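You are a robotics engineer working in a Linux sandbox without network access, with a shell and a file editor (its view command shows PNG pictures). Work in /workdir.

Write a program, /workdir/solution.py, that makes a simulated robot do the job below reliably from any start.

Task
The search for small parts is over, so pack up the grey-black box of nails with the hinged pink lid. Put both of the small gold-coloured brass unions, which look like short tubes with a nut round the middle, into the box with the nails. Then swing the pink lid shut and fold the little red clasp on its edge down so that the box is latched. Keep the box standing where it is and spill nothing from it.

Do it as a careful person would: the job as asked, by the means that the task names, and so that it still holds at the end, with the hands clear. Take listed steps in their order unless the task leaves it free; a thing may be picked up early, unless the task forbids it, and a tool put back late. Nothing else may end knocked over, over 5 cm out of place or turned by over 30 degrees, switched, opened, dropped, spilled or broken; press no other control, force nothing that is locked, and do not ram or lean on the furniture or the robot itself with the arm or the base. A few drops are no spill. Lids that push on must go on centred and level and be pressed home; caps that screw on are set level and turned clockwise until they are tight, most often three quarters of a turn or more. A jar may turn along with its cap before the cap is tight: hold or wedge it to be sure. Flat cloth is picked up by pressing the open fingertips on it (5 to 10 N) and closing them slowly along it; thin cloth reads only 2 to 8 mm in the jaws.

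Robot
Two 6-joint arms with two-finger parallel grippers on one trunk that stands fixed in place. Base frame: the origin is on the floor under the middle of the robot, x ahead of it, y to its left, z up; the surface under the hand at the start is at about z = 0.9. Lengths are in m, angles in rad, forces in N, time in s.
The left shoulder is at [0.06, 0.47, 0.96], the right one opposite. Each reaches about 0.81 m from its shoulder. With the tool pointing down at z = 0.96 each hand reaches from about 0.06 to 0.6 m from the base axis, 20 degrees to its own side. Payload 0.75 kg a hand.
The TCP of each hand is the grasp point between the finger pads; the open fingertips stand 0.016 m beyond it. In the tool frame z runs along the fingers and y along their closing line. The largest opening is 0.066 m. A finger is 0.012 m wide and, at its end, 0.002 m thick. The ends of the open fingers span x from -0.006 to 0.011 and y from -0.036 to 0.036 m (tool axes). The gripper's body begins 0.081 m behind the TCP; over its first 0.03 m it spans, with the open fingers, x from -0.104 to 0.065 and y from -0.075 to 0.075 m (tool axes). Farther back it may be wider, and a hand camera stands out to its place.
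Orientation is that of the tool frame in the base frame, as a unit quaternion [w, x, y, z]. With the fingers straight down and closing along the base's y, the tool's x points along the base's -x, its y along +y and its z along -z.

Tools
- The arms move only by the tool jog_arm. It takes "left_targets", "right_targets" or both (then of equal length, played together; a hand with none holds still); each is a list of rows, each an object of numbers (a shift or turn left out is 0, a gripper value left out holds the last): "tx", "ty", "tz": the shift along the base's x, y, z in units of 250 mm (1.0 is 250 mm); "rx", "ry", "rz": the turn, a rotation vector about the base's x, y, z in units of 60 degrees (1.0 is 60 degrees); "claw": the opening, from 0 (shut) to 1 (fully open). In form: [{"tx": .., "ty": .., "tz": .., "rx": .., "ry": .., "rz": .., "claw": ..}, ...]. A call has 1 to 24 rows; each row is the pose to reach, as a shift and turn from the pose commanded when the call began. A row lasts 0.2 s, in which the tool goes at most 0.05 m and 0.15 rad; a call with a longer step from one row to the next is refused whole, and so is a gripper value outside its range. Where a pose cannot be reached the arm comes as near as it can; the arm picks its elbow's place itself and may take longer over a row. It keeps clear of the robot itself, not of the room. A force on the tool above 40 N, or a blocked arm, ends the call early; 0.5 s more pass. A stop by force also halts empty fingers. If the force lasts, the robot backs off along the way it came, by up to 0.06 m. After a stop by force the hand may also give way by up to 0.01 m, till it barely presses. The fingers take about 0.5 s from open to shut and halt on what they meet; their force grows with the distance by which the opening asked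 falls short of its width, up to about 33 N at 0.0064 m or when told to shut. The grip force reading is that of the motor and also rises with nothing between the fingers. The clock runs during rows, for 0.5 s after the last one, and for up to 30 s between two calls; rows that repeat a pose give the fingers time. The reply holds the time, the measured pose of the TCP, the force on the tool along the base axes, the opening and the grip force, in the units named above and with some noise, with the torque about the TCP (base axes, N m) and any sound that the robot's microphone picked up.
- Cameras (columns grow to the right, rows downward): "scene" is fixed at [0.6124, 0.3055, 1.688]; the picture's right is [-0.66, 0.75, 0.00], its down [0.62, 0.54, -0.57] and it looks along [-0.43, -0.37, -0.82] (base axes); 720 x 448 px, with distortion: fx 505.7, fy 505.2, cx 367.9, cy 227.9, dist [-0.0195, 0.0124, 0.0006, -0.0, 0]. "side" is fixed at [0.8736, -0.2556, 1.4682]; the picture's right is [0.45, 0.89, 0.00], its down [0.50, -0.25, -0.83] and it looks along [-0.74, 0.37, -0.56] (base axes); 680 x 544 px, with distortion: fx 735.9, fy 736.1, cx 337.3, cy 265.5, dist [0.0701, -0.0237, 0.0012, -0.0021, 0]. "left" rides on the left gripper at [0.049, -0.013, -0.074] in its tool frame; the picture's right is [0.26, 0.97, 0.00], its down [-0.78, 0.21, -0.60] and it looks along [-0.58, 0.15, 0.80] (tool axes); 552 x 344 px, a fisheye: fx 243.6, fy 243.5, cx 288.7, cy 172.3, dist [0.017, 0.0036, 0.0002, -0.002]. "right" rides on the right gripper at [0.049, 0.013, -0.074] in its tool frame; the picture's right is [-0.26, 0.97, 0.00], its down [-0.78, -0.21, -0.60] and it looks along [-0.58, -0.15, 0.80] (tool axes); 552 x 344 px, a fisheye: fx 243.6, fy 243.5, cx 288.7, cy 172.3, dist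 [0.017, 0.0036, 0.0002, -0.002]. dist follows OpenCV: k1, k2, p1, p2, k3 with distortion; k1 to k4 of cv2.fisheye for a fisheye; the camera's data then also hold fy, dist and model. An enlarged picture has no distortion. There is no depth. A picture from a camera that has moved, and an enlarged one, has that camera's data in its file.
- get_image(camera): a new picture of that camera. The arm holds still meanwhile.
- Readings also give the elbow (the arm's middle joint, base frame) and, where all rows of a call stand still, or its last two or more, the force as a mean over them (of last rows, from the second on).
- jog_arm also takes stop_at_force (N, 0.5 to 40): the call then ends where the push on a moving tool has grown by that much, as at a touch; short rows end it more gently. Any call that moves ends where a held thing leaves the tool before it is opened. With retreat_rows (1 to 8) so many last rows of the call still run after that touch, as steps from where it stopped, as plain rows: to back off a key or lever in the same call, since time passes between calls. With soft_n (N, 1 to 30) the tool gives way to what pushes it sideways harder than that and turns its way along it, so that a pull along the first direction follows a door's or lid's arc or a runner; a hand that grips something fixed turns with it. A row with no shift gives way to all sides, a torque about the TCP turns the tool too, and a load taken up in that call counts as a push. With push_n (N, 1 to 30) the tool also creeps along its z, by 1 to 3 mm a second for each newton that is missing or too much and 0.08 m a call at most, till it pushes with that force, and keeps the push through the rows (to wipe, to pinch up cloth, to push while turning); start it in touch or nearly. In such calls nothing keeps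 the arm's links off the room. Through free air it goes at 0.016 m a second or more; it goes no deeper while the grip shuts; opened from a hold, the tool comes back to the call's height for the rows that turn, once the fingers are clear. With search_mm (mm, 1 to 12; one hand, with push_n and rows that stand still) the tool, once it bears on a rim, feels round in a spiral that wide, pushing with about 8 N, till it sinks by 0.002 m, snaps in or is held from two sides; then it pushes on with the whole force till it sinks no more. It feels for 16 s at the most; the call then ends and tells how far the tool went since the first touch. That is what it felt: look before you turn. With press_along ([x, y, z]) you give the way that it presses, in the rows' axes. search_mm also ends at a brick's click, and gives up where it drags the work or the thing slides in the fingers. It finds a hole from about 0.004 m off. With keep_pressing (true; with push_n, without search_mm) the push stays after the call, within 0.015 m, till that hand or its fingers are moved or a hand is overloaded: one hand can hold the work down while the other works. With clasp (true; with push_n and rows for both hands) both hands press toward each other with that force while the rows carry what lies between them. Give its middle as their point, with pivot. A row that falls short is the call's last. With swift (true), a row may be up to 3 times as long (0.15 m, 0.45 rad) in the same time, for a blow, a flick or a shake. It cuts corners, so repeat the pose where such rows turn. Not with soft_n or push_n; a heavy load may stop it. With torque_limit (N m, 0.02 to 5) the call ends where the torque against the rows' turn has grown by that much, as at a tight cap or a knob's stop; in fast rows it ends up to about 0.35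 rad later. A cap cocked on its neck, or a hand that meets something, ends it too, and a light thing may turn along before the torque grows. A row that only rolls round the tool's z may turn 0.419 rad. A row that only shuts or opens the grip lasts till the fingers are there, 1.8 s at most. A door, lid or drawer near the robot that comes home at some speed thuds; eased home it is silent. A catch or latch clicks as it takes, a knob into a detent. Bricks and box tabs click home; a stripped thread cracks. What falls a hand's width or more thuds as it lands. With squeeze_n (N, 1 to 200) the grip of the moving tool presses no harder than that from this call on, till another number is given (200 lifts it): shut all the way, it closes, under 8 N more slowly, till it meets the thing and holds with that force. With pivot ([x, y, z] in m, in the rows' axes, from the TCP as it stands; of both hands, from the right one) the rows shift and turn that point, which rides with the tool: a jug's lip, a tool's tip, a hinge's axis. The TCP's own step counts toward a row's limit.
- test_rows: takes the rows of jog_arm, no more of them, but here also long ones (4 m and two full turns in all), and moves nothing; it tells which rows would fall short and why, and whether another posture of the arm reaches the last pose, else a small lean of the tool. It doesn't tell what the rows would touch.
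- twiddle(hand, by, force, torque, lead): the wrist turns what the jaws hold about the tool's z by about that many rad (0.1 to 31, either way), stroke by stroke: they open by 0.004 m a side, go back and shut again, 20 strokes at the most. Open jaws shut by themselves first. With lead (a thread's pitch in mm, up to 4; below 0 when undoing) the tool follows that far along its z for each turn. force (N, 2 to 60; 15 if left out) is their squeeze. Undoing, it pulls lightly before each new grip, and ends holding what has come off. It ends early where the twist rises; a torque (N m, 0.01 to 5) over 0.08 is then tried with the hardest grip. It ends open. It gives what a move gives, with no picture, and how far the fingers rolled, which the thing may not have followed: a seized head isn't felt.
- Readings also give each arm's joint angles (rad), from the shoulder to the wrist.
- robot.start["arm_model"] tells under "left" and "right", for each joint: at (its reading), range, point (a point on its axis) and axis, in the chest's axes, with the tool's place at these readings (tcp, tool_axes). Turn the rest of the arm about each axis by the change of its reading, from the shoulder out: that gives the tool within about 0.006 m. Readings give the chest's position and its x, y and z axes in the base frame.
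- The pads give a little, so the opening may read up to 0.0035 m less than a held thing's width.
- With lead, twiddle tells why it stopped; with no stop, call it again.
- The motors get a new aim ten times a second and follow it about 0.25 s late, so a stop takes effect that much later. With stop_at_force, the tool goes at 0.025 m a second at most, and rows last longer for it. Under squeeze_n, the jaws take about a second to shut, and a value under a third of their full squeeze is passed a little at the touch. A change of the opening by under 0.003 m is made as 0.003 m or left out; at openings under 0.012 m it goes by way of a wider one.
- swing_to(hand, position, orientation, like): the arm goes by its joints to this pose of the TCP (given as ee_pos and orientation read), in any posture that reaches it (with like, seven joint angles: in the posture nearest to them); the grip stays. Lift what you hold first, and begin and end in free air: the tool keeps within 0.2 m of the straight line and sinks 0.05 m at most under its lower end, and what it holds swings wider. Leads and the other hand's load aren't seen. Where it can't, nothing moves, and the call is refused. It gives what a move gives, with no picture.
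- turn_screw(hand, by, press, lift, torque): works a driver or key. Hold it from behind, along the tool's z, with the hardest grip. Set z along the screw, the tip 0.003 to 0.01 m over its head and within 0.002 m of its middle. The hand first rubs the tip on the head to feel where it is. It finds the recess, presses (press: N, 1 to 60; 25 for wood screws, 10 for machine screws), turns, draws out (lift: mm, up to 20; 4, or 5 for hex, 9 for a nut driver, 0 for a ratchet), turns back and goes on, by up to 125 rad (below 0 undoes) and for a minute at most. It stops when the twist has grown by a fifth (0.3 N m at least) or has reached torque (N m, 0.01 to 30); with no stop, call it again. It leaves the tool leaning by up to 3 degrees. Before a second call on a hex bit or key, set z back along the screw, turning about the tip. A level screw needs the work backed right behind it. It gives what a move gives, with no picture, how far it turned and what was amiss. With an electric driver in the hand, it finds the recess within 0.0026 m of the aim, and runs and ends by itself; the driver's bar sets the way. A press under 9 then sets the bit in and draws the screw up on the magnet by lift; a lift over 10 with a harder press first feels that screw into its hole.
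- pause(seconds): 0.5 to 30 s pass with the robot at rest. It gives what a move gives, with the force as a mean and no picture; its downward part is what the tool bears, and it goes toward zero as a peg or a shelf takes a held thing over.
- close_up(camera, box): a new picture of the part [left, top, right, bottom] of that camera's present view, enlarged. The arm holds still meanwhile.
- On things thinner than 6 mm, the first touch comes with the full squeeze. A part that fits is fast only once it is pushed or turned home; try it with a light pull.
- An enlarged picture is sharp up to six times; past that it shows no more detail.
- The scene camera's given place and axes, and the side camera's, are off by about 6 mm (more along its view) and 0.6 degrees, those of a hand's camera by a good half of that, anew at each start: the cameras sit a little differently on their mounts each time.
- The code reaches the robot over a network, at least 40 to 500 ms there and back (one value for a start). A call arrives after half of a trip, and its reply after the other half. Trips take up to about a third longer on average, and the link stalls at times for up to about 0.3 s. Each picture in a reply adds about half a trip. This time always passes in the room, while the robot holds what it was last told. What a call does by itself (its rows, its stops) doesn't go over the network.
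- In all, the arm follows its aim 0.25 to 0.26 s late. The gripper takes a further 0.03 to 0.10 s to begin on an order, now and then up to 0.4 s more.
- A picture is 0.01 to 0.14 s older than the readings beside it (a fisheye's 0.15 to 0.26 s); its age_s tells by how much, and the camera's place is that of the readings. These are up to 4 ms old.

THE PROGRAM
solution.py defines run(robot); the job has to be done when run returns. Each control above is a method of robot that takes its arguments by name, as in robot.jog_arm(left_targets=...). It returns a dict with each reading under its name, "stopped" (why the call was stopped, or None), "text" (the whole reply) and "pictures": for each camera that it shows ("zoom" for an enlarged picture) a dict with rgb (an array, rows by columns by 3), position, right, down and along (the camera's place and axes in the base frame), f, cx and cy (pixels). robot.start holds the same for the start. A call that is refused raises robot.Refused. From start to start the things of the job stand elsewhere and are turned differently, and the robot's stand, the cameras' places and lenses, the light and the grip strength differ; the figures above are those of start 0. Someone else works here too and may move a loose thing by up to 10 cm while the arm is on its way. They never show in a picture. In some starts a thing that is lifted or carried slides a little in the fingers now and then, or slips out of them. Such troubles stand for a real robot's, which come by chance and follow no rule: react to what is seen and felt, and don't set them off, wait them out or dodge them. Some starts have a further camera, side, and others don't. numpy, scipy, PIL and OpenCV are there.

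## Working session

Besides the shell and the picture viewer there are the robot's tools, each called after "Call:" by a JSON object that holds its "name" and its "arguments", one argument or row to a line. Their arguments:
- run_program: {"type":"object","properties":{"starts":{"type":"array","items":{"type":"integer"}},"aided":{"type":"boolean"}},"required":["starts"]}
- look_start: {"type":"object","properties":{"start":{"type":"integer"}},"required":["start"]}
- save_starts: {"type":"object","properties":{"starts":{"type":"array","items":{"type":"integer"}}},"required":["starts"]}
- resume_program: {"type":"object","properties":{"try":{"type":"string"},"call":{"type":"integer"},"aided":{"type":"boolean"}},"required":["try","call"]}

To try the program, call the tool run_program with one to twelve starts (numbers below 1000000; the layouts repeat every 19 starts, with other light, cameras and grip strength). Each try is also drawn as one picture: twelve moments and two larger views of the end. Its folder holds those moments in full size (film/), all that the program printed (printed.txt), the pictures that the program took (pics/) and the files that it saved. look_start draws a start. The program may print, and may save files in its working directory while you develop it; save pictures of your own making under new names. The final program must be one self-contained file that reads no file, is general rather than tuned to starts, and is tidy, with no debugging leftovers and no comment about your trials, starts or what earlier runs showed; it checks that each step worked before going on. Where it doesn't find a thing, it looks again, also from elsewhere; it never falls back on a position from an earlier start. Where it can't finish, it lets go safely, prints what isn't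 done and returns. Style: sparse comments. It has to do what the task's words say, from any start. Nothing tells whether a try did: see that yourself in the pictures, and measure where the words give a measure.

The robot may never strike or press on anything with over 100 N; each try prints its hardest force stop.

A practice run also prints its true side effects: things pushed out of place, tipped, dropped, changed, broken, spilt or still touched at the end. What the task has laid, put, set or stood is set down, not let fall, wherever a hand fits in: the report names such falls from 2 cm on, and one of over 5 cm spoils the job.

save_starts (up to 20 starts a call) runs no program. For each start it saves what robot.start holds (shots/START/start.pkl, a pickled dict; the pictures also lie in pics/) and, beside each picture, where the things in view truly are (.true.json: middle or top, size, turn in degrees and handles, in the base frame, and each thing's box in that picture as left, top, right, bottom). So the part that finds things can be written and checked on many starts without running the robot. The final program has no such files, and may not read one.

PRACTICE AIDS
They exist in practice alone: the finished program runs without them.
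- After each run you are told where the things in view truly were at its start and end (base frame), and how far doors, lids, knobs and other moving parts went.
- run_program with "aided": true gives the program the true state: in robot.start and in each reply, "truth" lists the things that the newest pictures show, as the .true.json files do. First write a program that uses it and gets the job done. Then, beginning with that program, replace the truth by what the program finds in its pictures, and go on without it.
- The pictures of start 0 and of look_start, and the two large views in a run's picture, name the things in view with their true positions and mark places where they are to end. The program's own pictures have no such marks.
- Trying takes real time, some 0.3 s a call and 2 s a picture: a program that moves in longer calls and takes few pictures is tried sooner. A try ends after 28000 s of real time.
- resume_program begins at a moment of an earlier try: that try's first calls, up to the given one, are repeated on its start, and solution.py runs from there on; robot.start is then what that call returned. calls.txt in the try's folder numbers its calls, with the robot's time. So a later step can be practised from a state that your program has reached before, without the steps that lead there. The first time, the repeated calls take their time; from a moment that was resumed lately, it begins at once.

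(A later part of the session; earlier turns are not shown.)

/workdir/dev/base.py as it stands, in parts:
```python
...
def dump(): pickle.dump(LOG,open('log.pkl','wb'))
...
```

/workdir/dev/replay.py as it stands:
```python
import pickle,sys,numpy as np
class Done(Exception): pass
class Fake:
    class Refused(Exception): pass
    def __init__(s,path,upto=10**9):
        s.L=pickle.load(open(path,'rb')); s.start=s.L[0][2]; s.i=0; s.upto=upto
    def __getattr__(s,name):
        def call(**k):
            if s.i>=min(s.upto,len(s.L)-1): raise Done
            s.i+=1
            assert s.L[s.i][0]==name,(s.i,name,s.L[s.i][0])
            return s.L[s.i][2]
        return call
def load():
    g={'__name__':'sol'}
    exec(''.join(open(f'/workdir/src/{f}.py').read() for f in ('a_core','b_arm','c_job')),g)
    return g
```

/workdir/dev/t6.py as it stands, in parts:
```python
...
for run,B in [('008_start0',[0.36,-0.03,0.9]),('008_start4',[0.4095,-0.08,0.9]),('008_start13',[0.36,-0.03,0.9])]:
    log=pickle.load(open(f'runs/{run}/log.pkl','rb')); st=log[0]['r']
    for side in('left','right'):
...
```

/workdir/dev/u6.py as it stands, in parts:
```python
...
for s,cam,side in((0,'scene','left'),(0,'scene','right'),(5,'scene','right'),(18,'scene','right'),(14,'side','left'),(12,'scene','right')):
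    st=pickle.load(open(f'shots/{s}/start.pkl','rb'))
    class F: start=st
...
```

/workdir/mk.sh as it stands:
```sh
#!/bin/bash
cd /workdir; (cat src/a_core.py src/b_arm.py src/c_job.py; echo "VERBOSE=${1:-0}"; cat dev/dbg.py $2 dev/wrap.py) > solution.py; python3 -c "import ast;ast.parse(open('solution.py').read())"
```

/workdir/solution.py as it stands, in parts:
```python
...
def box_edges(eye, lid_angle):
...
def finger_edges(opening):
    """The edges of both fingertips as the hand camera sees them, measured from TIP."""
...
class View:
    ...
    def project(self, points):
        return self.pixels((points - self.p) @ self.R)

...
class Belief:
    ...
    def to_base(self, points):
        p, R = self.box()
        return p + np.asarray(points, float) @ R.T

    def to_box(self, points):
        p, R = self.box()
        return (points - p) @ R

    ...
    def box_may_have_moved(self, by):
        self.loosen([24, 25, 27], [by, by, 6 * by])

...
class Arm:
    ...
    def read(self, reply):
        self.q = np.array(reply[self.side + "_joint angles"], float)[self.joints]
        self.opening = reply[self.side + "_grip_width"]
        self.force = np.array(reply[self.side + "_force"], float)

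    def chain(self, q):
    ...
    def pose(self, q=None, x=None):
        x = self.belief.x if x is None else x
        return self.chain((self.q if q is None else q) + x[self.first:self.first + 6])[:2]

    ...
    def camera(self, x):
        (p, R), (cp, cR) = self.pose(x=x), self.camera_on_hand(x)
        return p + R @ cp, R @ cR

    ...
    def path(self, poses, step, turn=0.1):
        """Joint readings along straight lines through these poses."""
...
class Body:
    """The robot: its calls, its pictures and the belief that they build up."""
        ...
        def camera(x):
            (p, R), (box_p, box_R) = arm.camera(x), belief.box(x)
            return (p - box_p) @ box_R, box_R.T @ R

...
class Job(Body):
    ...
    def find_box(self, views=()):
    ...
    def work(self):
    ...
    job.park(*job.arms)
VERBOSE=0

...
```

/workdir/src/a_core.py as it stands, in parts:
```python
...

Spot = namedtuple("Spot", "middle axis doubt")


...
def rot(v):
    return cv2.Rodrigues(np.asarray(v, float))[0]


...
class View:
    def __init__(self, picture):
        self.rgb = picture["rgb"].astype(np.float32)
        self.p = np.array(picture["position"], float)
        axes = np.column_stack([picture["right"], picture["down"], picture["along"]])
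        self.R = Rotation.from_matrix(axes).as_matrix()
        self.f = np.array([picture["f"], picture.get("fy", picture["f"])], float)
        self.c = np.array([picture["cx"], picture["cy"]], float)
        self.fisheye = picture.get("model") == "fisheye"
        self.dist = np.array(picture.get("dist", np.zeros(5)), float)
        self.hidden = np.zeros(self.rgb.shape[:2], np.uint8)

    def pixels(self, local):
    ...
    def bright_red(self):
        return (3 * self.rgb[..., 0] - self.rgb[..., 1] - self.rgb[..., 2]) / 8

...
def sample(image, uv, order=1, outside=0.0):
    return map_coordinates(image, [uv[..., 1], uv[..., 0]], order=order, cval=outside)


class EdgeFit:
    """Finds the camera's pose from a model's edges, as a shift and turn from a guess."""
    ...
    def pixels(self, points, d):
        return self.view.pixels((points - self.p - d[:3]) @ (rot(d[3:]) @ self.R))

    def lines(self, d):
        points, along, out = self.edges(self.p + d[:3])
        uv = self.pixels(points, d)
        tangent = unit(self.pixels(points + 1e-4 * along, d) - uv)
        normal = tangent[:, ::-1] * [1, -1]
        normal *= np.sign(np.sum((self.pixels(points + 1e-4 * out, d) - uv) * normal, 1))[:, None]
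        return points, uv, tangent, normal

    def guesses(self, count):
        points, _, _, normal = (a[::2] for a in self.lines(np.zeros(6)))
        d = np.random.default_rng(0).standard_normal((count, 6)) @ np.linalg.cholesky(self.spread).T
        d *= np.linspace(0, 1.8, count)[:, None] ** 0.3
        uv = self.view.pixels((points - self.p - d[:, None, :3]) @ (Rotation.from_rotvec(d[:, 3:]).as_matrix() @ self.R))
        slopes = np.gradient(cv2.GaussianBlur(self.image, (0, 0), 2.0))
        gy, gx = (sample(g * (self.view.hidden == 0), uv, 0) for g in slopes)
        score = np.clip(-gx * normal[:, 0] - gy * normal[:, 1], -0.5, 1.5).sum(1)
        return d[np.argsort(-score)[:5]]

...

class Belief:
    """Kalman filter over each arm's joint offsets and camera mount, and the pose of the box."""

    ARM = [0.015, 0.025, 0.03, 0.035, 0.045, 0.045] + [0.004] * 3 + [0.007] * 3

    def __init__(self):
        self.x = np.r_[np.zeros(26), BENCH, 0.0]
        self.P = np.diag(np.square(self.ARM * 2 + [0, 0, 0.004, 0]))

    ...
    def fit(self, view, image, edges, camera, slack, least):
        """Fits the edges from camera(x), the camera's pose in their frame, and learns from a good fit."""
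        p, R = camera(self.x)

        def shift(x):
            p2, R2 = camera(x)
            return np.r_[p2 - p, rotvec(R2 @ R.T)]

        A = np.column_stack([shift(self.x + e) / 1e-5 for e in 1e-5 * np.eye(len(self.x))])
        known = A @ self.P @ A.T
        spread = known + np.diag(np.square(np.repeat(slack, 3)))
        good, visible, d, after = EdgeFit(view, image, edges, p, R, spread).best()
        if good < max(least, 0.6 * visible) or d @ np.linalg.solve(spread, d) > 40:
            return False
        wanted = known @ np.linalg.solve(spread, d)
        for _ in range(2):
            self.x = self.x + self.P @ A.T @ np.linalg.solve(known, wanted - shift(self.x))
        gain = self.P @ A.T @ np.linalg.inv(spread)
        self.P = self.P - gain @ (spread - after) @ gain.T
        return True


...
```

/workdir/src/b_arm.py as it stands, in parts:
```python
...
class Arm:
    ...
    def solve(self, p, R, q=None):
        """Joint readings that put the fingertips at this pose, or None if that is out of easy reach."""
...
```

```bash
cd /workdir && head -12 runs/016_start10/printed.txt | cut -c1-200; cat > dev/show.py <<'E'
import pickle,sys,numpy as np
np.set_printoptions(suppress=True,precision=3,linewidth=200)
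L=pickle.load(open(f'runs/{sys.argv[1]}/log.pkl','rb'))
for i in range(int(sys.argv[2]),int(sys.argv[3])+1):
    n,k,r=L[i]
    if n!='jog_arm': print(i,n,k); continue
    for a in ('left','right'):
        if a+'_targets' in k:
            t=k[a+'_targets']; e=t[-1]
            print(i,a[0],len(t),'d',np.round([e[x]*250 for x in('tx','ty','tz')],1),'pos',np.round(np.array(r[a+'_ee_pos'])*1e3,1),'F',r[a+'_force'],'q',np.delete(r[a+'_joint angles'],2),'op',r[a+'_grip_width'],r['stopped'] and r['stopped'][:60])
E
python3 dev/show.py 016_start10 12 48
```

```text
[6] look l creep 1.5 True [(61, 68, 7.7), (123, 143, 7.3)] box [405.8 -80.2 899.4] 1.7
[10] look r creep 0.9 True [(66, 68, 7.5), (104, 131, 14.1)] box [407.8 -78.7 898.8] 1.8
[16] look r creep 0.3 True [(64, 68, 0.3), (63, 87, 2.2)] box [407.3 -81.7 898.3] 2.3
[16] spot_near [ 461.5 -257.5  904.3] 53 doubt 0.36
[19] look r creep 0.7 False [(2, 62, 0.3)] box [407.3 -81.7 898.3] 2.3
[19] spot_near [ 464.9 -252.8  904.3] 54 doubt 0.42
   >> 22 ['stops so far: 1, the hardest at 42 N', 'stopped in row 5 (right hand): the force on the tool passed its limit at 42 N (the readings are from after the stop); the commanded pose is now the m
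   >> 24 ['stops so far: 2, the hardest at 42 N', 'stopped in row 1 (right hand): the force on the tool passed its limit at 42 N (the readings are from after the stop); the commanded pose is now the m
[24] grip 0.000 -> 0.0345 at [  50.8 -170.8   16.1] [ 464.9 -250.3  914.4]
[25] grip 0.035 -> 0.0345 at [  50.2 -170.    16.1] [ 464.3 -249.5  914.4]
[32] look r creep 0.5 True [(64, 68, 0.3), (63, 89, 0.5)] box [407.4 -81.7 898.1] 2.4
[32] spot_near [ 456.9 -251.2  904.1] 53 doubt 0.35
12 get_image {'camera': 'scene'}
13 get_image {'camera': 'side'}
14 r 13 d [ 178.8  153.4 -105.9] pos [ 459.3 -245.8 1010.1] F [-16.7, -10.0, -7.3] q [0.499 0.368 1.232 0.028 1.569 0.049] op 0.066 None
15 r 2 d [-0.6  0.2 24.3] pos [ 461.9 -244.1 1019.7] F [-2.5, -2.7, -7.6] q [0.499 0.368 1.199 0.028 1.587 0.037] op 0.066 None
16 get_image {'camera': 'right'}
17 r 7 d [  6.4  -5.1 -28.6] pos [ 466.5 -247.5 1010.1] F [1.4, 1.7, 6.6] q [ 0.489  0.377  1.216  0.03   1.56  -0.394] op 0.035 None
18 r 6 d [ -3.3  -1.4 -60.9] pos [ 463.4 -248.9  949.9] F [2.6, 0.6, 6.6] q [ 0.489  0.387  1.403  0.03   1.358 -0.391] op 0.035 None
19 get_image {'camera': 'right'}
20 r 6 d [  2.6   4.7 -33.1] pos [ 466.7 -245.5  917.3] F [5.2, 2.9, 10.7] q [ 0.496  0.433  1.445  0.021  1.271 -0.386] op 0.035 None
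21 r 5 d [  0.5  -0.3 -13.6] pos [ 466.9 -245.7  917.3] F [5.2, 1.4, 25.2] q [ 0.496  0.422  1.461  0.019  1.248 -0.387] op 0.0352 None
22 r 5 d [ -0.2   0.4 -11.3] pos [ 466.6 -245.8  917.5] F [-4.2, -2.1, -0.4] q [ 0.496  0.419  1.466  0.021  1.244 -0.387] op 0.0352 stopped in row 5 (right hand): the force on the tool passed 
23 r 5 d [  1.2   1.  -33.9] pos [ 467.4 -245.6  917.2] F [-20.4, -11.9, 32.2] q [ 0.496  0.421  1.464  0.019  1.243 -0.391] op 0.0357 None
24 r 3 d [-0. -0.  0.] pos [ 467.6 -242.7  918. ] F [5.1, 2.6, 1.0] q [ 0.501  0.422  1.459  0.021  1.243 -0.38 ] op 0.0345 stopped in row 1 (right hand): the force on the tool passed 
25 r 3 d [-0. -0.  0.] pos [ 466.3 -241.8  917.6] F [7.4, 3.3, 1.6] q [ 0.501  0.422  1.459  0.026  1.244 -0.387] op 0.0345 None
26 r 7 d [ 0.5  3.7 75.7] pos [ 466.  -238.8  978.3] F [0.3, -0.3, -9.2] q [ 0.504  0.361  1.349  0.03   1.391 -0.391] op 0.0345 None
27 r 14 d [-180.5 -156.   124.6] pos [ 290.4 -389.8 1121. ] F [11.1, 4.9, 6.0] q [ 0.333 -0.368  1.74   0.003  1.759  0.377] op 0.0345 None
28 get_image {'camera': 'scene'}
29 get_image {'camera': 'side'}
30 r 12 d [ 171.3  158.3 -109.6] pos [ 456.5 -236.7 1011.4] F [-16.3, -9.5, -6.4] q [0.52  0.368 1.227 0.026 1.566 0.059] op 0.0655 None
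31 r 2 d [ 0.1 -3.  22.1] pos [ 458.7 -237.1 1015.1] F [-0.1, -1.0, -8.7] q [0.522 0.368 1.213 0.017 1.569 0.056] op 0.0655 None
32 get_image {'camera': 'right'}
33 r 7 d [  3.3  -4.6 -16.6] pos [ 461.2 -241.7 1012.7] F [10.4, 7.4, 5.5] q [ 0.504  0.368  1.222  0.031  1.56  -0.37 ] op 0.0345 None
34 r 6 d [ -2.4  -0.3 -71.5] pos [ 458.3 -243.9  949.4] F [3.3, 1.0, 6.9] q [ 0.506  0.382  1.414  0.024  1.354 -0.368] op 0.0345 None
35 get_image {'camera': 'right'}
36 r 6 d [  3.5   3.6 -32.5] pos [ 461.7 -241.1  917.8] F [3.7, 1.4, 5.8] q [ 0.511  0.426  1.452  0.016  1.272 -0.353] op 0.0345 None
37 r 2 d [3.9 2.9 2.5] pos [ 462.1 -240.   917.2] F [-11.2, -6.5, 2.8] q [ 0.51   0.428  1.452  0.023  1.269 -0.367] op 0.0345 None
38 r 5 d [ -2.4  -2.8 -17.4] pos [ 462.5 -239.8  917.3] F [2.6, 0.1, 26.8] q [ 0.51   0.419  1.468  0.021  1.244 -0.367] op 0.0352 None
39 r 5 d [ -0.7   0.5 -10.9] pos [ 462.7 -239.8  917.2] F [-15.2, -11.4, 32.2] q [ 0.511  0.417  1.47   0.017  1.239 -0.365] op 0.0352 None
40 r 5 d [ -1.1   0.5 -11.2] pos [ 462.  -239.8  917.6] F [-4.2, -1.7, 0.9] q [ 0.511  0.415  1.471  0.019  1.244 -0.365] op 0.0347 stopped in row 4 (right hand): the force on the tool passed 
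41 r 3 d [ 0. -0. -0.] pos [ 462.2 -239.3  917.7] F [1.1, 2.6, 2.5] q [ 0.511  0.415  1.47   0.019  1.241 -0.367] op 0.0129 None
42 r 5 d [ 2.2  1.7 42.2] pos [ 464.6 -238.5  944.8] F [-1.4, -0.4, -8.4] q [ 0.511  0.414  1.379  0.019  1.356 -0.358] op 0.0129 None
43 r 2 d [-2.5 -1.2  2. ] pos [ 462.9 -239.6  948. ] F [-1.7, -0.5, -8.3] q [ 0.511  0.408  1.377  0.019  1.368 -0.358] op 0.0129 None
44 r 9 d [-45.6  95.2   0.2] pos [ 419.6 -145.4  950.2] F [15.3, 12.3, 1.4] q [ 0.73   0.356  1.463  0.01   1.155 -0.202] op 0.0129 None
45 r 7 d [  1.2   2.6 -44.6] pos [ 420.3 -142.2  925.9] F [2.8, 1.4, 6.4] q [ 0.731  0.384  1.503  0.019  1.084 -0.201] op 0.0129 None
46 r 3 d [-0.  0. -0.] pos [ 420.3 -142.2  923.7] F [0.0, 0.1, 4.8] q [ 0.731  0.387  1.503  0.019  1.082 -0.201] op 0.0209 None
47 r 5 d [-3.1 -2.7 58.7] pos [ 416.5 -145.8  961.4] F [1.1, -0.9, -8.3] q [ 0.731  0.337  1.454  0.019  1.182 -0.199] op 0.0209 None
48 r 15 d [-32.2  43.2  97. ] pos [ 387.2  -99.3 1059.7] F [-1.1, -1.3, -9.0] q [ 0.85   0.305  1.183 -0.003  1.408  0.855] op 0.0658 None
```

View /workdir/runs/016_start10/film.png

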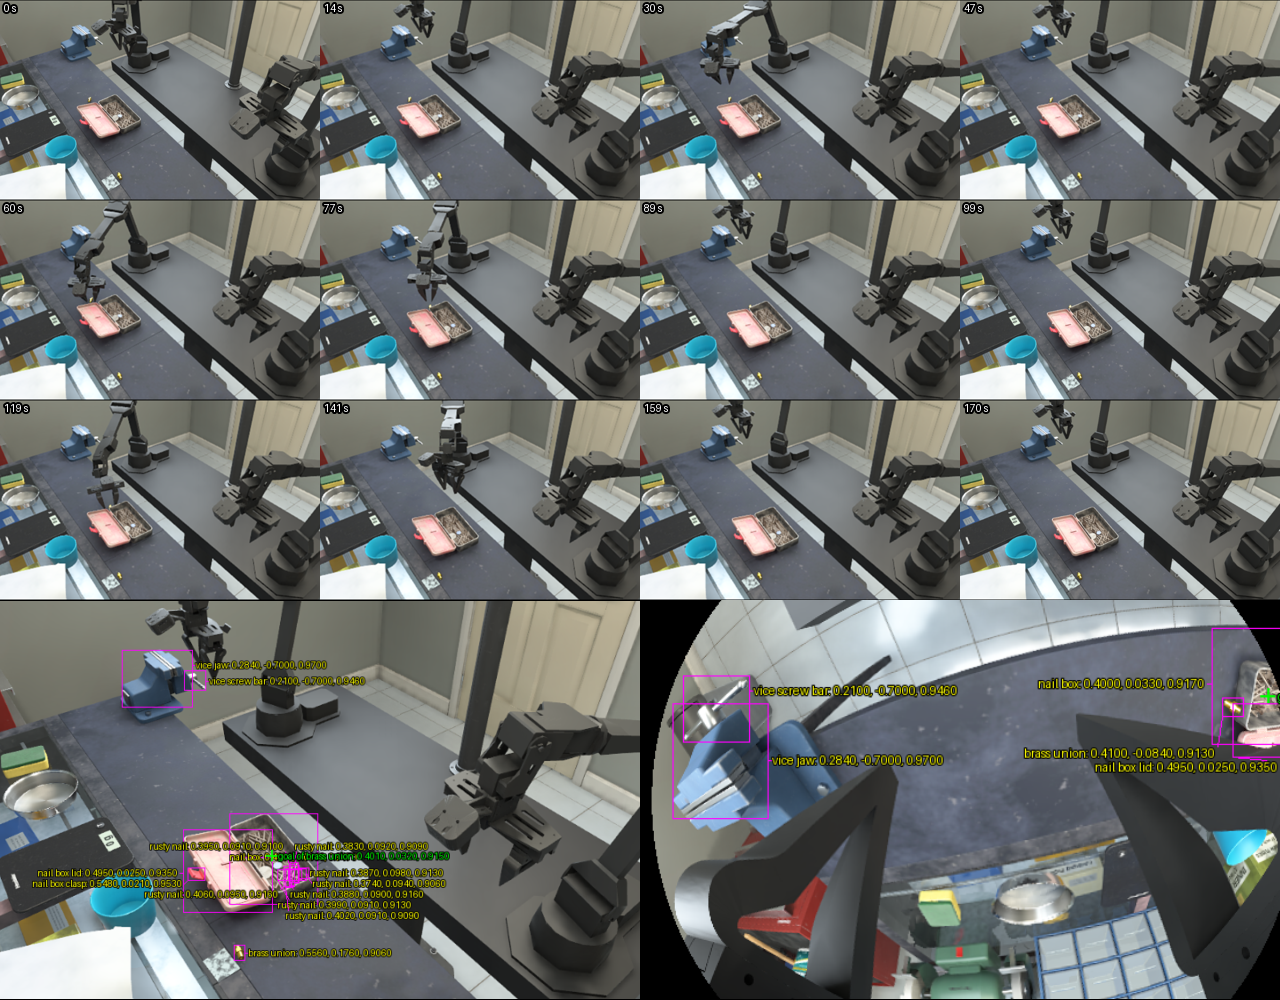

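```bash
cd /workdir && cat > dev/ov.py <<'E'
import sys; sys.path.insert(0,'dev')
from replay import *
import cv2
run=sys.argv[1]; want=[int(a) for a in sys.argv[2:]]
g={'__name__':'sol'}; src=open(f'runs/{run}/solution.py').read(); exec(src[:src.index('VERBOSE=')] if 'VERBOSE=' in src else src,g); globals().update(g)
np.set_printoptions(suppress=True,precision=1,linewidth=200)
r=Fake(f'runs/{run}/log.pkl',max(want)); j=Job(r); out=[]
old=Body.look
def look(s,arm):
    v,f=old(s,arm)
    if r.i in want:
        print(r.i,f,'x',s.belief.x[arm.first:arm.first+12]*1e3,'tip-raw',(arm.pose()[0]-arm.chain(arm.q)[0])*1e3)
        pts=s.belief.to_base(box_edges(s.belief.to_box(v.p),s.lid_angle)[0]); uv=v.project(pts)
        lo=np.maximum(uv.min(0)-15,0).astype(int); hi=np.minimum(uv.max(0)+15,v.rgb.shape[1::-1]).astype(int)
        if (hi-lo).min()<30: lo,hi=np.array([0,0]),np.array(v.rgb.shape[1::-1])
        k=min(660/(hi-lo)[0],500/(hi-lo)[1]); im=cv2.resize(v.rgb[lo[1]:hi[1],lo[0]:hi[0]],None,fx=k,fy=k,interpolation=cv2.INTER_CUBIC).clip(0,255).astype(np.uint8)
        p,R=arm.pose(); uv=np.vstack([uv,v.project(p+finger_edges(arm.opening)[0]@R.T)])
        for u in uv: cv2.circle(im,tuple(((u-lo+.5)*k-.5).round().astype(int).tolist()),1,(0,255,0),-1)
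        o=np.zeros((500,660,3),np.uint8); o[:im.shape[0],:im.shape[1]]=im[:500,:660]; out.append(o)
    return v,f
Body.look=look
try: j.work()
except Done: pass
out+= [0*out[0]]*(len(out)%2)
cv2.imwrite('v/a.png',np.vstack([np.hstack(out[i:i+2]) for i in range(0,len(out),2)])[...,::-1])
E
python3 dev/ov.py 016_start10 6 10 16 32
```

```text
Traceback (most recent call last):
  File "/workdir/dev/ov.py", line 7, in <module>
    r=Fake(f'runs/{run}/log.pkl',max(want)); j=Job(r); out=[]
  File "/workdir/dev/replay.py", line 6, in __init__
    s.L=pickle.load(open(path,'rb')); s.start=s.L[0][2]; s.i=0; s.upto=upto
                    ~~~~^^^^^^^^^^^
FileNotFoundError: [Errno 2] No such file or directory: 'runs/<function run at 0x7fb488bbe160>/log.pkl'
```

View /workdir/v/a.png

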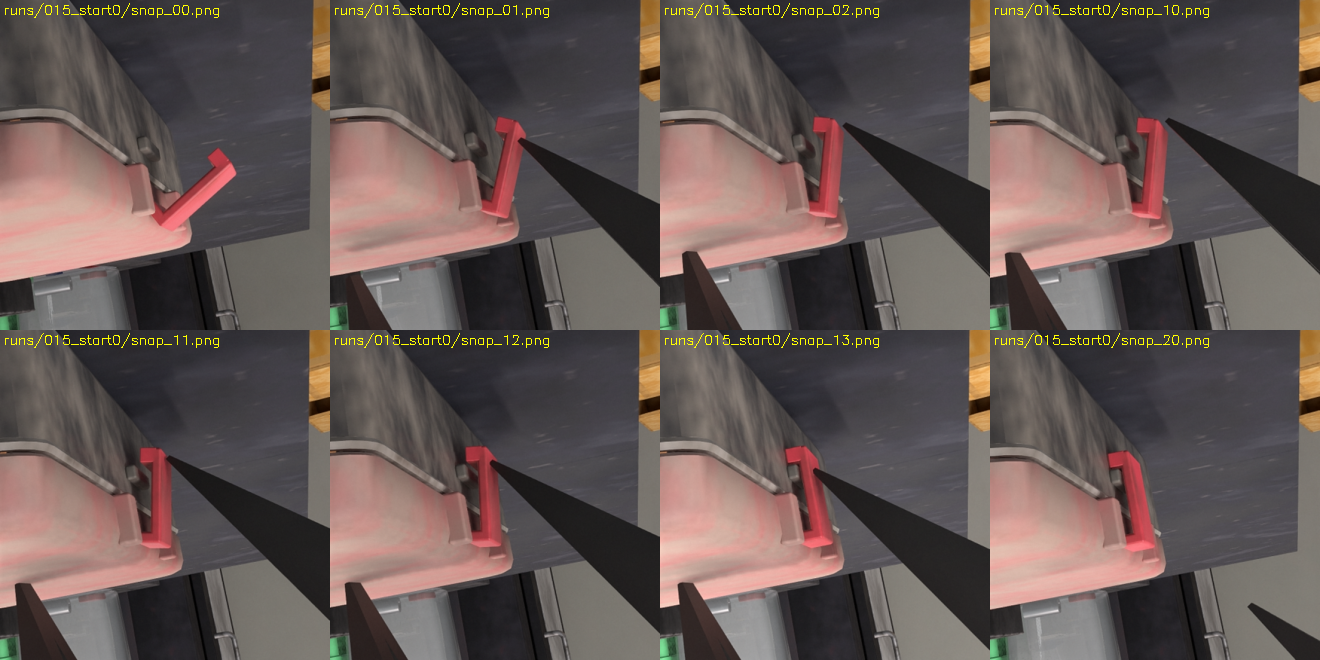

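```bash
cd /workdir && sed -i 's/^run=sys/RUN=sys/; s/{run}/{RUN}/g' dev/ov.py && rm v/a.png && python3 dev/ov.py 016_start10 6 10 16 32
```

```text
6 True x [  2.1   6.4   3.1  -5.2  27.5 -19.1  -1.7  -3.4  -6.6  -1.    0.4   2.2] tip-raw [-2.8  4.  -8.1]
10 True x [  4.  -20.6  -7.  -25.2  17.  -42.4  -3.6  -3.8   5.2   0.2  -1.9   1.5] tip-raw [-1.1 -6.5 10.9]
16 True x [ -0.2 -24.   -4.4 -21.3  22.8 -55.5  -3.6  -3.9   5.4  -0.2  -2.9   0.8] tip-raw [-2.2 -6.8 12.2]
32 True x [ -1.  -24.4  -3.8 -20.   22.3 -57.7  -3.7  -3.9   5.5   0.1  -3.1   1.2] tip-raw [-2.  -6.9 12.3]
```

View /workdir/v/a.png

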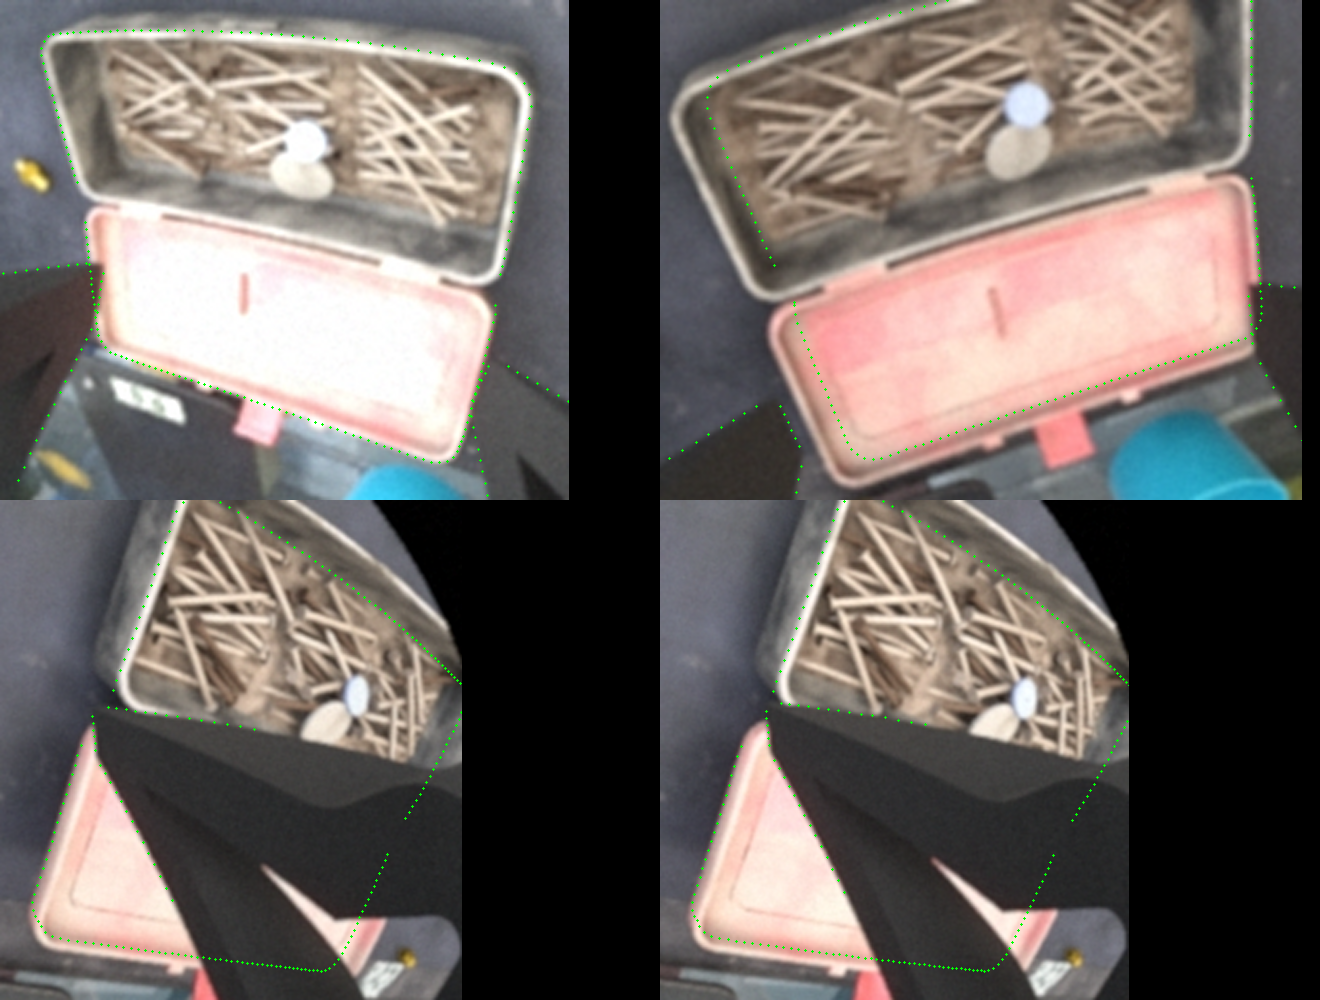

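```bash
cd /workdir && nproc && cat > dev/mkset.py <<'E'
import sys,glob; sys.path.insert(0,'dev')
from replay import *
S=[]
def harvest(g,tag,j,r):
    def fit(s,view,image,edges,camera,slack,least,*a,_old=g['Belief'].fit,**k):
        if least!=35:
            B=g['Belief'](); B.box_may_have_moved(0.01); x=s.x
            p,R=camera(x); A=np.column_stack([np.r_[camera(x+e)[0]-p,g['rotvec'](camera(x+e)[1]@R.T)]/1e-5 for e in 1e-5*np.eye(28)])
            S.append(dict(tag=f'{tag}:{getattr(r,"i","")}',pic=j.pic,hidden=view.hidden.copy(),p=p,R=R,spread=A@B.P@A.T+1e-7*np.eye(6),lid=j.lid_angle))
        return _old(s,view,image,edges,camera,slack,least,*a,**k)
    g['Belief'].fit=fit
for run in sys.argv[1:]:
    g={'__name__':'sol'}; src=open(f'runs/{run}/solution.py').read(); exec(src[:src.index('VERBOSE=')] if 'VERBOSE=' in src else src,g)
    r=Fake(f'runs/{run}/log.pkl'); j=g['Job'](r); harvest(g,run,j,r)
    def picture(name,j=j,r=r,g=g):
        j.pic=r.get_image()['pictures'][name]; return g['View'](j.pic)
    j.picture=picture
    try: j.work()
    except Exception as e: print(run,repr(e))
for s in range(20):
    g={'__name__':'sol'}; src=open('runs/016_start0/solution.py').read(); exec(src[:src.index('VERBOSE=')],g)
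    class r: start=pickle.load(open(f'shots/{s}/start.pkl','rb'))
    j=g['Job'](r); harvest(g,f'shot{s}',j,r)
    def picture(name,j=j,r=r,g=g):
        j.pic=r.start['pictures'][name]; return g['View'](j.pic)
    j.picture=picture; j.find_box()
    for a in j.arms: j.look(a)
pickle.dump(S,open('dev/set.pkl','wb')); print(len(S))
E
python3 dev/mkset.py 016_start0 016_start10 016_start15; python3 - <<'E'
import pickle,numpy as np
S=pickle.load(open('/workdir/dev/set.pkl','rb'))
for s in S[::9]:
    im=s['pic']['rgb']; m=im.max(2); yy,xx=np.mgrid[:im.shape[0],:im.shape[1]]; r=np.hypot(xx-s['pic']['cx'],yy-s['pic']['cy'])/s['pic']['f']
    print(s['tag'],im.shape,s['pic']['f'],m[:4,:4].max(),[int(np.percentile(m[(r>a)&(r<a+.02)],95)) if ((r>a)&(r<a+.02)).any() else -1 for a in np.arange(1.05,1.35,.03)])
E
```

```text
2
016_start10 Trouble('a union lies where no hand can take it')
87
016_start0:6 (344, 552, 3) 243.6 3 [153, 158, 165, 113, 3, 3, 3, 3, 3, 3, 3]
016_start0:63 (344, 552, 3) 243.6 2 [110, 116, 138, 107, 2, 2, 2, 2, 2, 2, 2]
016_start10:32 (344, 552, 3) 243.6 4 [208, 152, 137, 114, 3, 3, 3, 3, 3, 3, 3]
016_start10:90 (344, 552, 3) 243.6 5 [223, 223, 219, 133, 3, 3, 3, 3, 3, 3, 3]
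016_start15:46 (344, 552, 3) 243.6 2 [247, 247, 248, 129, 1, 1, 1, 1, 1, 1, 1]
016_start15:109 (344, 552, 3) 243.6 3 [177, 160, 158, 142, 3, 3, 3, 3, 3, 3, 2]
shot3: (344, 552, 3) 243.6 2 [197, 235, 239, 143, 2, 1, 1, 1, 1, 2, 1]
shot8: (344, 552, 3) 243.6 4 [238, 242, 243, 141, 3, 4, 4, 3, 3, 4, 3]
shot12: (344, 552, 3) 243.6 3 [135, 142, 154, 127, 3, 4, 3, 3, 4, 3, 3]
shot17: (344, 552, 3) 243.6 3 [184, 192, 183, 101, 3, 3, 3, 3, 4, 3, 3]
```

```bash
cd /workdir && python3 - <<'E'
s=open('src/a_core.py').read()
s=s.replace('''        self.hidden = np.zeros(self.rgb.shape[:2], np.uint8)
''','''        rows, columns = np.indices(self.rgb.shape[:2])
        black_rim = (np.hypot(columns - self.c[0], rows - self.c[1]) > self.f[0]) & (self.rgb.max(2) < 6)
        self.hidden = cv2.dilate((black_rim & self.fisheye).astype(np.uint8), np.ones((11, 11), np.uint8))
''')
a=s.index("    def guesses(self, count):"); b=s.index("class Belief:")
s=s[:a]+'''    def guesses(self):
        """Random search from coarse to fine, for poses that put the edges on steps in the picture."""
        points, _, _, normal = (a[::2] for a in self.lines(np.zeros(6)))
        rng, root, seeds = np.random.default_rng(0), np.linalg.cholesky(self.spread), np.zeros((1, 6))
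        for blur, width, keep in ((4, 1.6, 100), (2.5, 0.35, 50), (1.5, 0.15, 6)):
            d = np.repeat(seeds, 3000 // len(seeds), 0)
            d = d + width * rng.random((len(d), 1)) ** 0.3 * rng.standard_normal(d.shape) @ root.T
            uv = self.view.pixels((points - self.p - d[:, None, :3]) @ (Rotation.from_rotvec(d[:, 3:]).as_matrix() @ self.R))
            slopes = np.gradient(blur * cv2.GaussianBlur(self.image, (0, 0), blur))
            gy, gx = (sample(g * (self.view.hidden == 0), uv, 0) for g in slopes)
            score = np.clip(-gx * normal[:, 0] - gy * normal[:, 1], -2, 8).sum(1).reshape(len(seeds), -1)
            if len(seeds) > 1:
                d, score = d[score.argmax(1) + np.arange(len(seeds)) * score.shape[1]], score.max(1)
            seeds = d[np.argsort(-score.ravel())[:keep]]
        return seeds

    def measure(self, d, reach):
        points, uv, tangent, normal = self.lines(d)
        steps = np.arange(-reach - 1, reach + 1.1, 0.5)
        across = uv[:, None] + steps[:, None] * normal[:, None]
        profile = sum(sample(self.image, across + k * tangent[:, None]) for k in (-1.5, 0, 1.5)) / 3
        hidden = sample(self.view.hidden, across, 0, 1) > 0
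        drop = -np.gradient(profile, 0.5, axis=1) * ~hidden
        k = 1 + np.argmax((drop * np.exp(-0.5 * (steps / (reach + 1)) ** 2))[:, 1:-1], 1)
        a, b, c = (drop[np.arange(len(k)), k + i] for i in (-1, 0, 1))
        offset = steps[k] + 0.5 * np.clip(0.5 * (a - c) / np.minimum(a - 2 * b + c, -1e-6), -1, 1)
        visible = ~hidden[:, len(steps) // 2]
        ok = visible & (b > 1)
        return points[ok], (uv + offset[:, None] * normal)[ok], normal[ok], b[ok], visible.sum()

    def refine(self, d):
        prior = np.linalg.inv(self.spread)
        for reach in (10, 6, 3, 2, 2):
            points, uv, normal, strength, visible = self.measure(d, reach)
            scale = max(0.6, reach / 3)
            for _ in range(3):
                miss = [np.sum((self.pixels(points, d + e) - uv) * normal, 1) for e in 1e-5 * np.eye(7, 6, -1)]
                J = (np.array(miss[1:]) - miss[0]).T / 1e-5
                weight = 0.25 / (1 + (miss[0] / scale) ** 2) ** 2 / scale ** 2
                H = J.T @ (J * weight[:, None]) + prior
                d = d - np.linalg.solve(H, J.T @ (weight * miss[0]) + prior @ d)
        good = np.abs(miss[0]) < 1
        return Fit(np.minimum(strength[good], 8).sum(), good.sum(), visible, d, np.linalg.inv(H))

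    def best(self):
        return max((self.refine(d) for d in self.guesses()), key=lambda fit: fit.score)


'''+s[b:]
s=s.replace('''Spot = namedtuple("Spot", "middle axis doubt")''','''Spot = namedtuple("Spot", "middle axis doubt")
Fit = namedtuple("Fit", "score good visible shift spread")''')
s=s.replace("good, visible, d, after = EdgeFit","_, good, visible, d, after = EdgeFit")
open('src/a_core.py','w').write(s)
E
cat > dev/u7.py <<'E'
import sys,time; sys.path.insert(0,'dev')
from replay import *
globals().update(load())
S=pickle.load(open('dev/set.pkl','rb')); rng=np.random.default_rng(1); N=int(sys.argv[1]); t0=time.time(); bad=tot=0
for s in S[int(sys.argv[2])::2]:
    v=View(s['pic']); v.hidden|=s['hidden']; im=v.bright_red(); ed=lambda eye:box_edges(eye,s['lid'])
    def run(p,R):
        f=EdgeFit(v,im,ed,p,R,s['spread']).best(); return f,p+f.shift[:3],rot(f.shift[3:])@R
    f0,p0,R0=run(s['p'],s['R'])
    if f0.visible<85: continue
    res=[(f0,p0,R0)]
    for k in range(N):
        d=np.linalg.cholesky(s['spread'])@rng.standard_normal(6)
        res.append(run(p0+d[:3],rot(d[3:])@R0))
    fb,pb,_=max(res,key=lambda r:r[0].score)
    wrong=[(int(f.score),int(f.good),int(f.visible),int(np.linalg.norm(p-pb)*1e3)) for f,p,_ in res if np.linalg.norm(p-pb)>0.004]
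    bad+=len(wrong); tot+=len(res)
    if wrong or fb.good<0.85*fb.visible: print(s['tag'],s['lid']>0,(int(fb.score),int(fb.good),int(fb.visible)),wrong)
print(bad,tot,time.time()-t0)
E
export OMP_NUM_THREADS=1; python3 dev/u7.py 6 0 > /tmp/o0 & python3 dev/u7.py 6 1 > /tmp/o1; wait; cat /tmp/o0 /tmp/o1
```

```text
016_start0:6 True (864, 128, 140) [(746, 107, 131, 5)]
016_start0:16 True (707, 98, 108) [(701, 97, 108, 4)]
016_start0:67 True (745, 128, 139) [(624, 95, 134, 8), (540, 90, 118, 12), (613, 99, 130, 8)]
016_start0:86 False (472, 74, 90) [(437, 69, 90, 7)]
016_start10:6 True (683, 125, 143) [(678, 123, 143, 8), (676, 124, 143, 6)]
016_start10:16 True (387, 64, 64) [(371, 76, 86, 17), (357, 73, 87, 20), (369, 77, 86, 17), (358, 72, 85, 21), (362, 73, 88, 19)]
016_start10:50 True (574, 84, 93) [(483, 73, 100, 19), (505, 76, 100, 16), (569, 81, 96, 6), (560, 82, 93, 12), (568, 83, 93, 10), (555, 79, 95, 9)]
016_start10:87 True (886, 139, 149) [(779, 124, 148, 12), (732, 117, 148, 17), (687, 111, 148, 19), (762, 122, 148, 14)]
016_start15:6 True (736, 110, 122) [(586, 86, 107, 12)]
016_start15:16 True (387, 60, 106) [(298, 42, 103, 40), (374, 57, 103, 10), (348, 58, 104, 8), (326, 44, 103, 46), (333, 45, 103, 48), (381, 58, 104, 5)]
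016_start15:82 True (700, 105, 116) [(599, 92, 127, 14), (466, 73, 141, 51), (649, 100, 116, 9)]
016_start15:88 True (622, 92, 100) [(498, 73, 103, 10), (490, 79, 119, 12)]
016_start15:106 False (475, 75, 90) [(461, 72, 89, 10), (461, 72, 89, 13), (427, 68, 88, 20), (422, 67, 87, 20), (471, 74, 89, 15), (443, 72, 90, 7)]
016_start15:125 False (488, 77, 90) [(469, 73, 89, 4), (429, 68, 87, 12), (423, 68, 87, 12), (439, 69, 89, 12)]
shot0: True (734, 113, 116) [(687, 107, 116, 12)]
shot1: True (667, 100, 105) [(644, 97, 104, 7), (639, 96, 105, 9), (636, 95, 105, 14), (636, 95, 105, 16), (651, 98, 106, 7), (642, 97, 106, 10)]
shot2: True (699, 114, 116) [(663, 109, 116, 6)]
shot3: True (677, 111, 113) [(645, 106, 112, 8), (639, 105, 112, 7), (671, 110, 113, 4), (671, 110, 112, 6), (639, 105, 112, 9), (634, 104, 112, 15)]
shot4: True (647, 92, 94) [(638, 91, 93, 4), (645, 92, 94, 9), (630, 90, 95, 9), (645, 92, 94, 12), (638, 91, 93, 6)]
shot5: True (718, 111, 112) [(717, 111, 112, 8), (717, 111, 112, 7), (717, 111, 112, 8)]
shot6: True (726, 116, 124) [(726, 116, 124, 7), (720, 115, 124, 4), (726, 116, 124, 5), (714, 114, 124, 11)]
shot7: True (529, 109, 111) [(525, 108, 111, 7), (525, 108, 111, 6), (527, 108, 111, 5)]
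shot8: True (754, 125, 128) [(748, 125, 127, 14), (746, 124, 127, 4)]
shot9: True (684, 110, 110) [(649, 106, 110, 6), (630, 104, 110, 11), (681, 110, 110, 5), (627, 103, 110, 11)]
shot10: True (641, 115, 119) [(619, 112, 119, 6), (634, 114, 119, 4), (612, 111, 119, 6), (619, 112, 119, 7), (611, 111, 119, 18), (612, 111, 118, 10)]
shot11: True (491, 92, 94) [(481, 91, 93, 9), (469, 89, 94, 9), (490, 91, 93, 10), (400, 86, 95, 44), (481, 91, 94, 4)]
shot12: True (631, 108, 115) [(614, 99, 117, 21), (607, 99, 118, 27), (614, 99, 117, 23), (598, 103, 115, 10)]
shot13: True (704, 114, 114) [(699, 114, 114, 7), (695, 113, 114, 5), (699, 114, 114, 9)]
shot14: True (680, 118, 120) [(615, 107, 120, 10), (680, 118, 120, 10), (614, 108, 121, 12), (612, 107, 120, 14)]
shot15: True (680, 104, 106) [(674, 104, 106, 4), (678, 104, 106, 6), (677, 104, 106, 4)]
shot16: True (639, 113, 114) [(611, 109, 114, 5), (637, 113, 114, 4), (598, 107, 114, 18)]
shot17: True (729, 117, 119) [(721, 116, 118, 4), (719, 116, 118, 7), (726, 117, 118, 16), (726, 117, 118, 9), (666, 109, 119, 5), (656, 108, 119, 13)]
shot19: True (653, 114, 116) [(652, 114, 116, 4), (611, 107, 116, 10), (631, 110, 117, 8), (652, 114, 116, 7), (647, 113, 116, 5)]
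119 259 35.55512499809265
016_start0:10 True (819, 109, 119) [(802, 107, 117, 4), (608, 80, 110, 17)]
016_start0:30 True (239, 37, 96) [(229, 35, 104, 11), (215, 34, 118, 13), (219, 34, 109, 8), (237, 36, 90, 12), (222, 35, 114, 11), (239, 37, 96, 4)]
016_start0:82 False (694, 105, 119) [(657, 100, 119, 7), (690, 104, 119, 4)]
016_start0:102 False (475, 75, 91) []
016_start10:10 True (663, 103, 115) [(582, 89, 112, 10)]
016_start10:53 True (576, 90, 109) [(510, 76, 125, 13), (539, 84, 110, 5), (493, 74, 124, 13), (548, 89, 148, 52), (474, 74, 108, 18), (547, 79, 135, 14)]
016_start10:65 True (700, 100, 111) [(696, 99, 111, 7), (694, 99, 111, 9), (437, 69, 110, 11), (695, 99, 111, 7), (696, 99, 111, 4)]
016_start10:90 True (913, 144, 152) [(764, 123, 152, 11), (866, 138, 152, 5), (869, 138, 152, 4), (904, 143, 152, 4)]
016_start15:85 True (781, 133, 141) [(589, 112, 142, 18)]
016_start15:102 False (726, 103, 117) [(672, 97, 117, 6)]
016_start15:109 False (568, 83, 95) [(505, 74, 96, 11), (496, 73, 95, 17)]
shot0: True (631, 114, 118) [(630, 113, 118, 10), (630, 113, 118, 11), (630, 113, 118, 12), (630, 113, 118, 10), (585, 104, 118, 12), (630, 113, 118, 13)]
shot1: True (710, 104, 108) [(697, 103, 106, 5), (688, 101, 105, 13), (689, 101, 105, 14), (700, 103, 107, 6), (690, 102, 105, 13), (691, 102, 105, 7)]
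shot2: True (610, 114, 116) [(554, 101, 116, 16)]
shot3: True (746, 111, 112) [(743, 111, 112, 6), (745, 111, 112, 4), (742, 111, 112, 11), (687, 103, 112, 18)]
shot5: True (716, 110, 111) [(669, 104, 111, 8), (709, 109, 110, 6)]
shot6: True (760, 113, 115) [(683, 103, 114, 13), (680, 102, 114, 15)]
shot7: True (639, 107, 109) [(639, 106, 109, 9), (638, 106, 109, 8), (638, 106, 109, 7), (638, 106, 109, 8), (638, 106, 109, 8), (638, 106, 109, 8)]
shot8: True (784, 113, 116) [(681, 101, 116, 11), (783, 113, 116, 6), (678, 100, 116, 9)]
shot9: True (637, 117, 120) [(564, 103, 120, 16)]
shot11: True (491, 84, 90) [(485, 82, 89, 13), (490, 84, 92, 14), (485, 82, 89, 15), (488, 83, 90, 10), (484, 82, 90, 18), (489, 83, 90, 11)]
shot13: True (706, 118, 121) [(703, 117, 121, 4), (702, 117, 121, 8), (703, 117, 121, 10)]
shot14: True (717, 113, 119) [(690, 108, 119, 8), (689, 107, 119, 8)]
shot15: True (613, 98, 101) [(612, 98, 101, 4), (603, 97, 102, 10), (612, 98, 101, 7), (600, 96, 101, 8)]
shot17: True (596, 109, 110) [(548, 101, 110, 11), (480, 95, 110, 16), (587, 108, 110, 14), (590, 109, 110, 8), (589, 108, 110, 9), (588, 109, 110, 14)]
shot19: True (735, 114, 120) [(691, 107, 117, 10), (683, 107, 119, 13), (727, 113, 120, 7)]
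85 203 29.42519235610962
```

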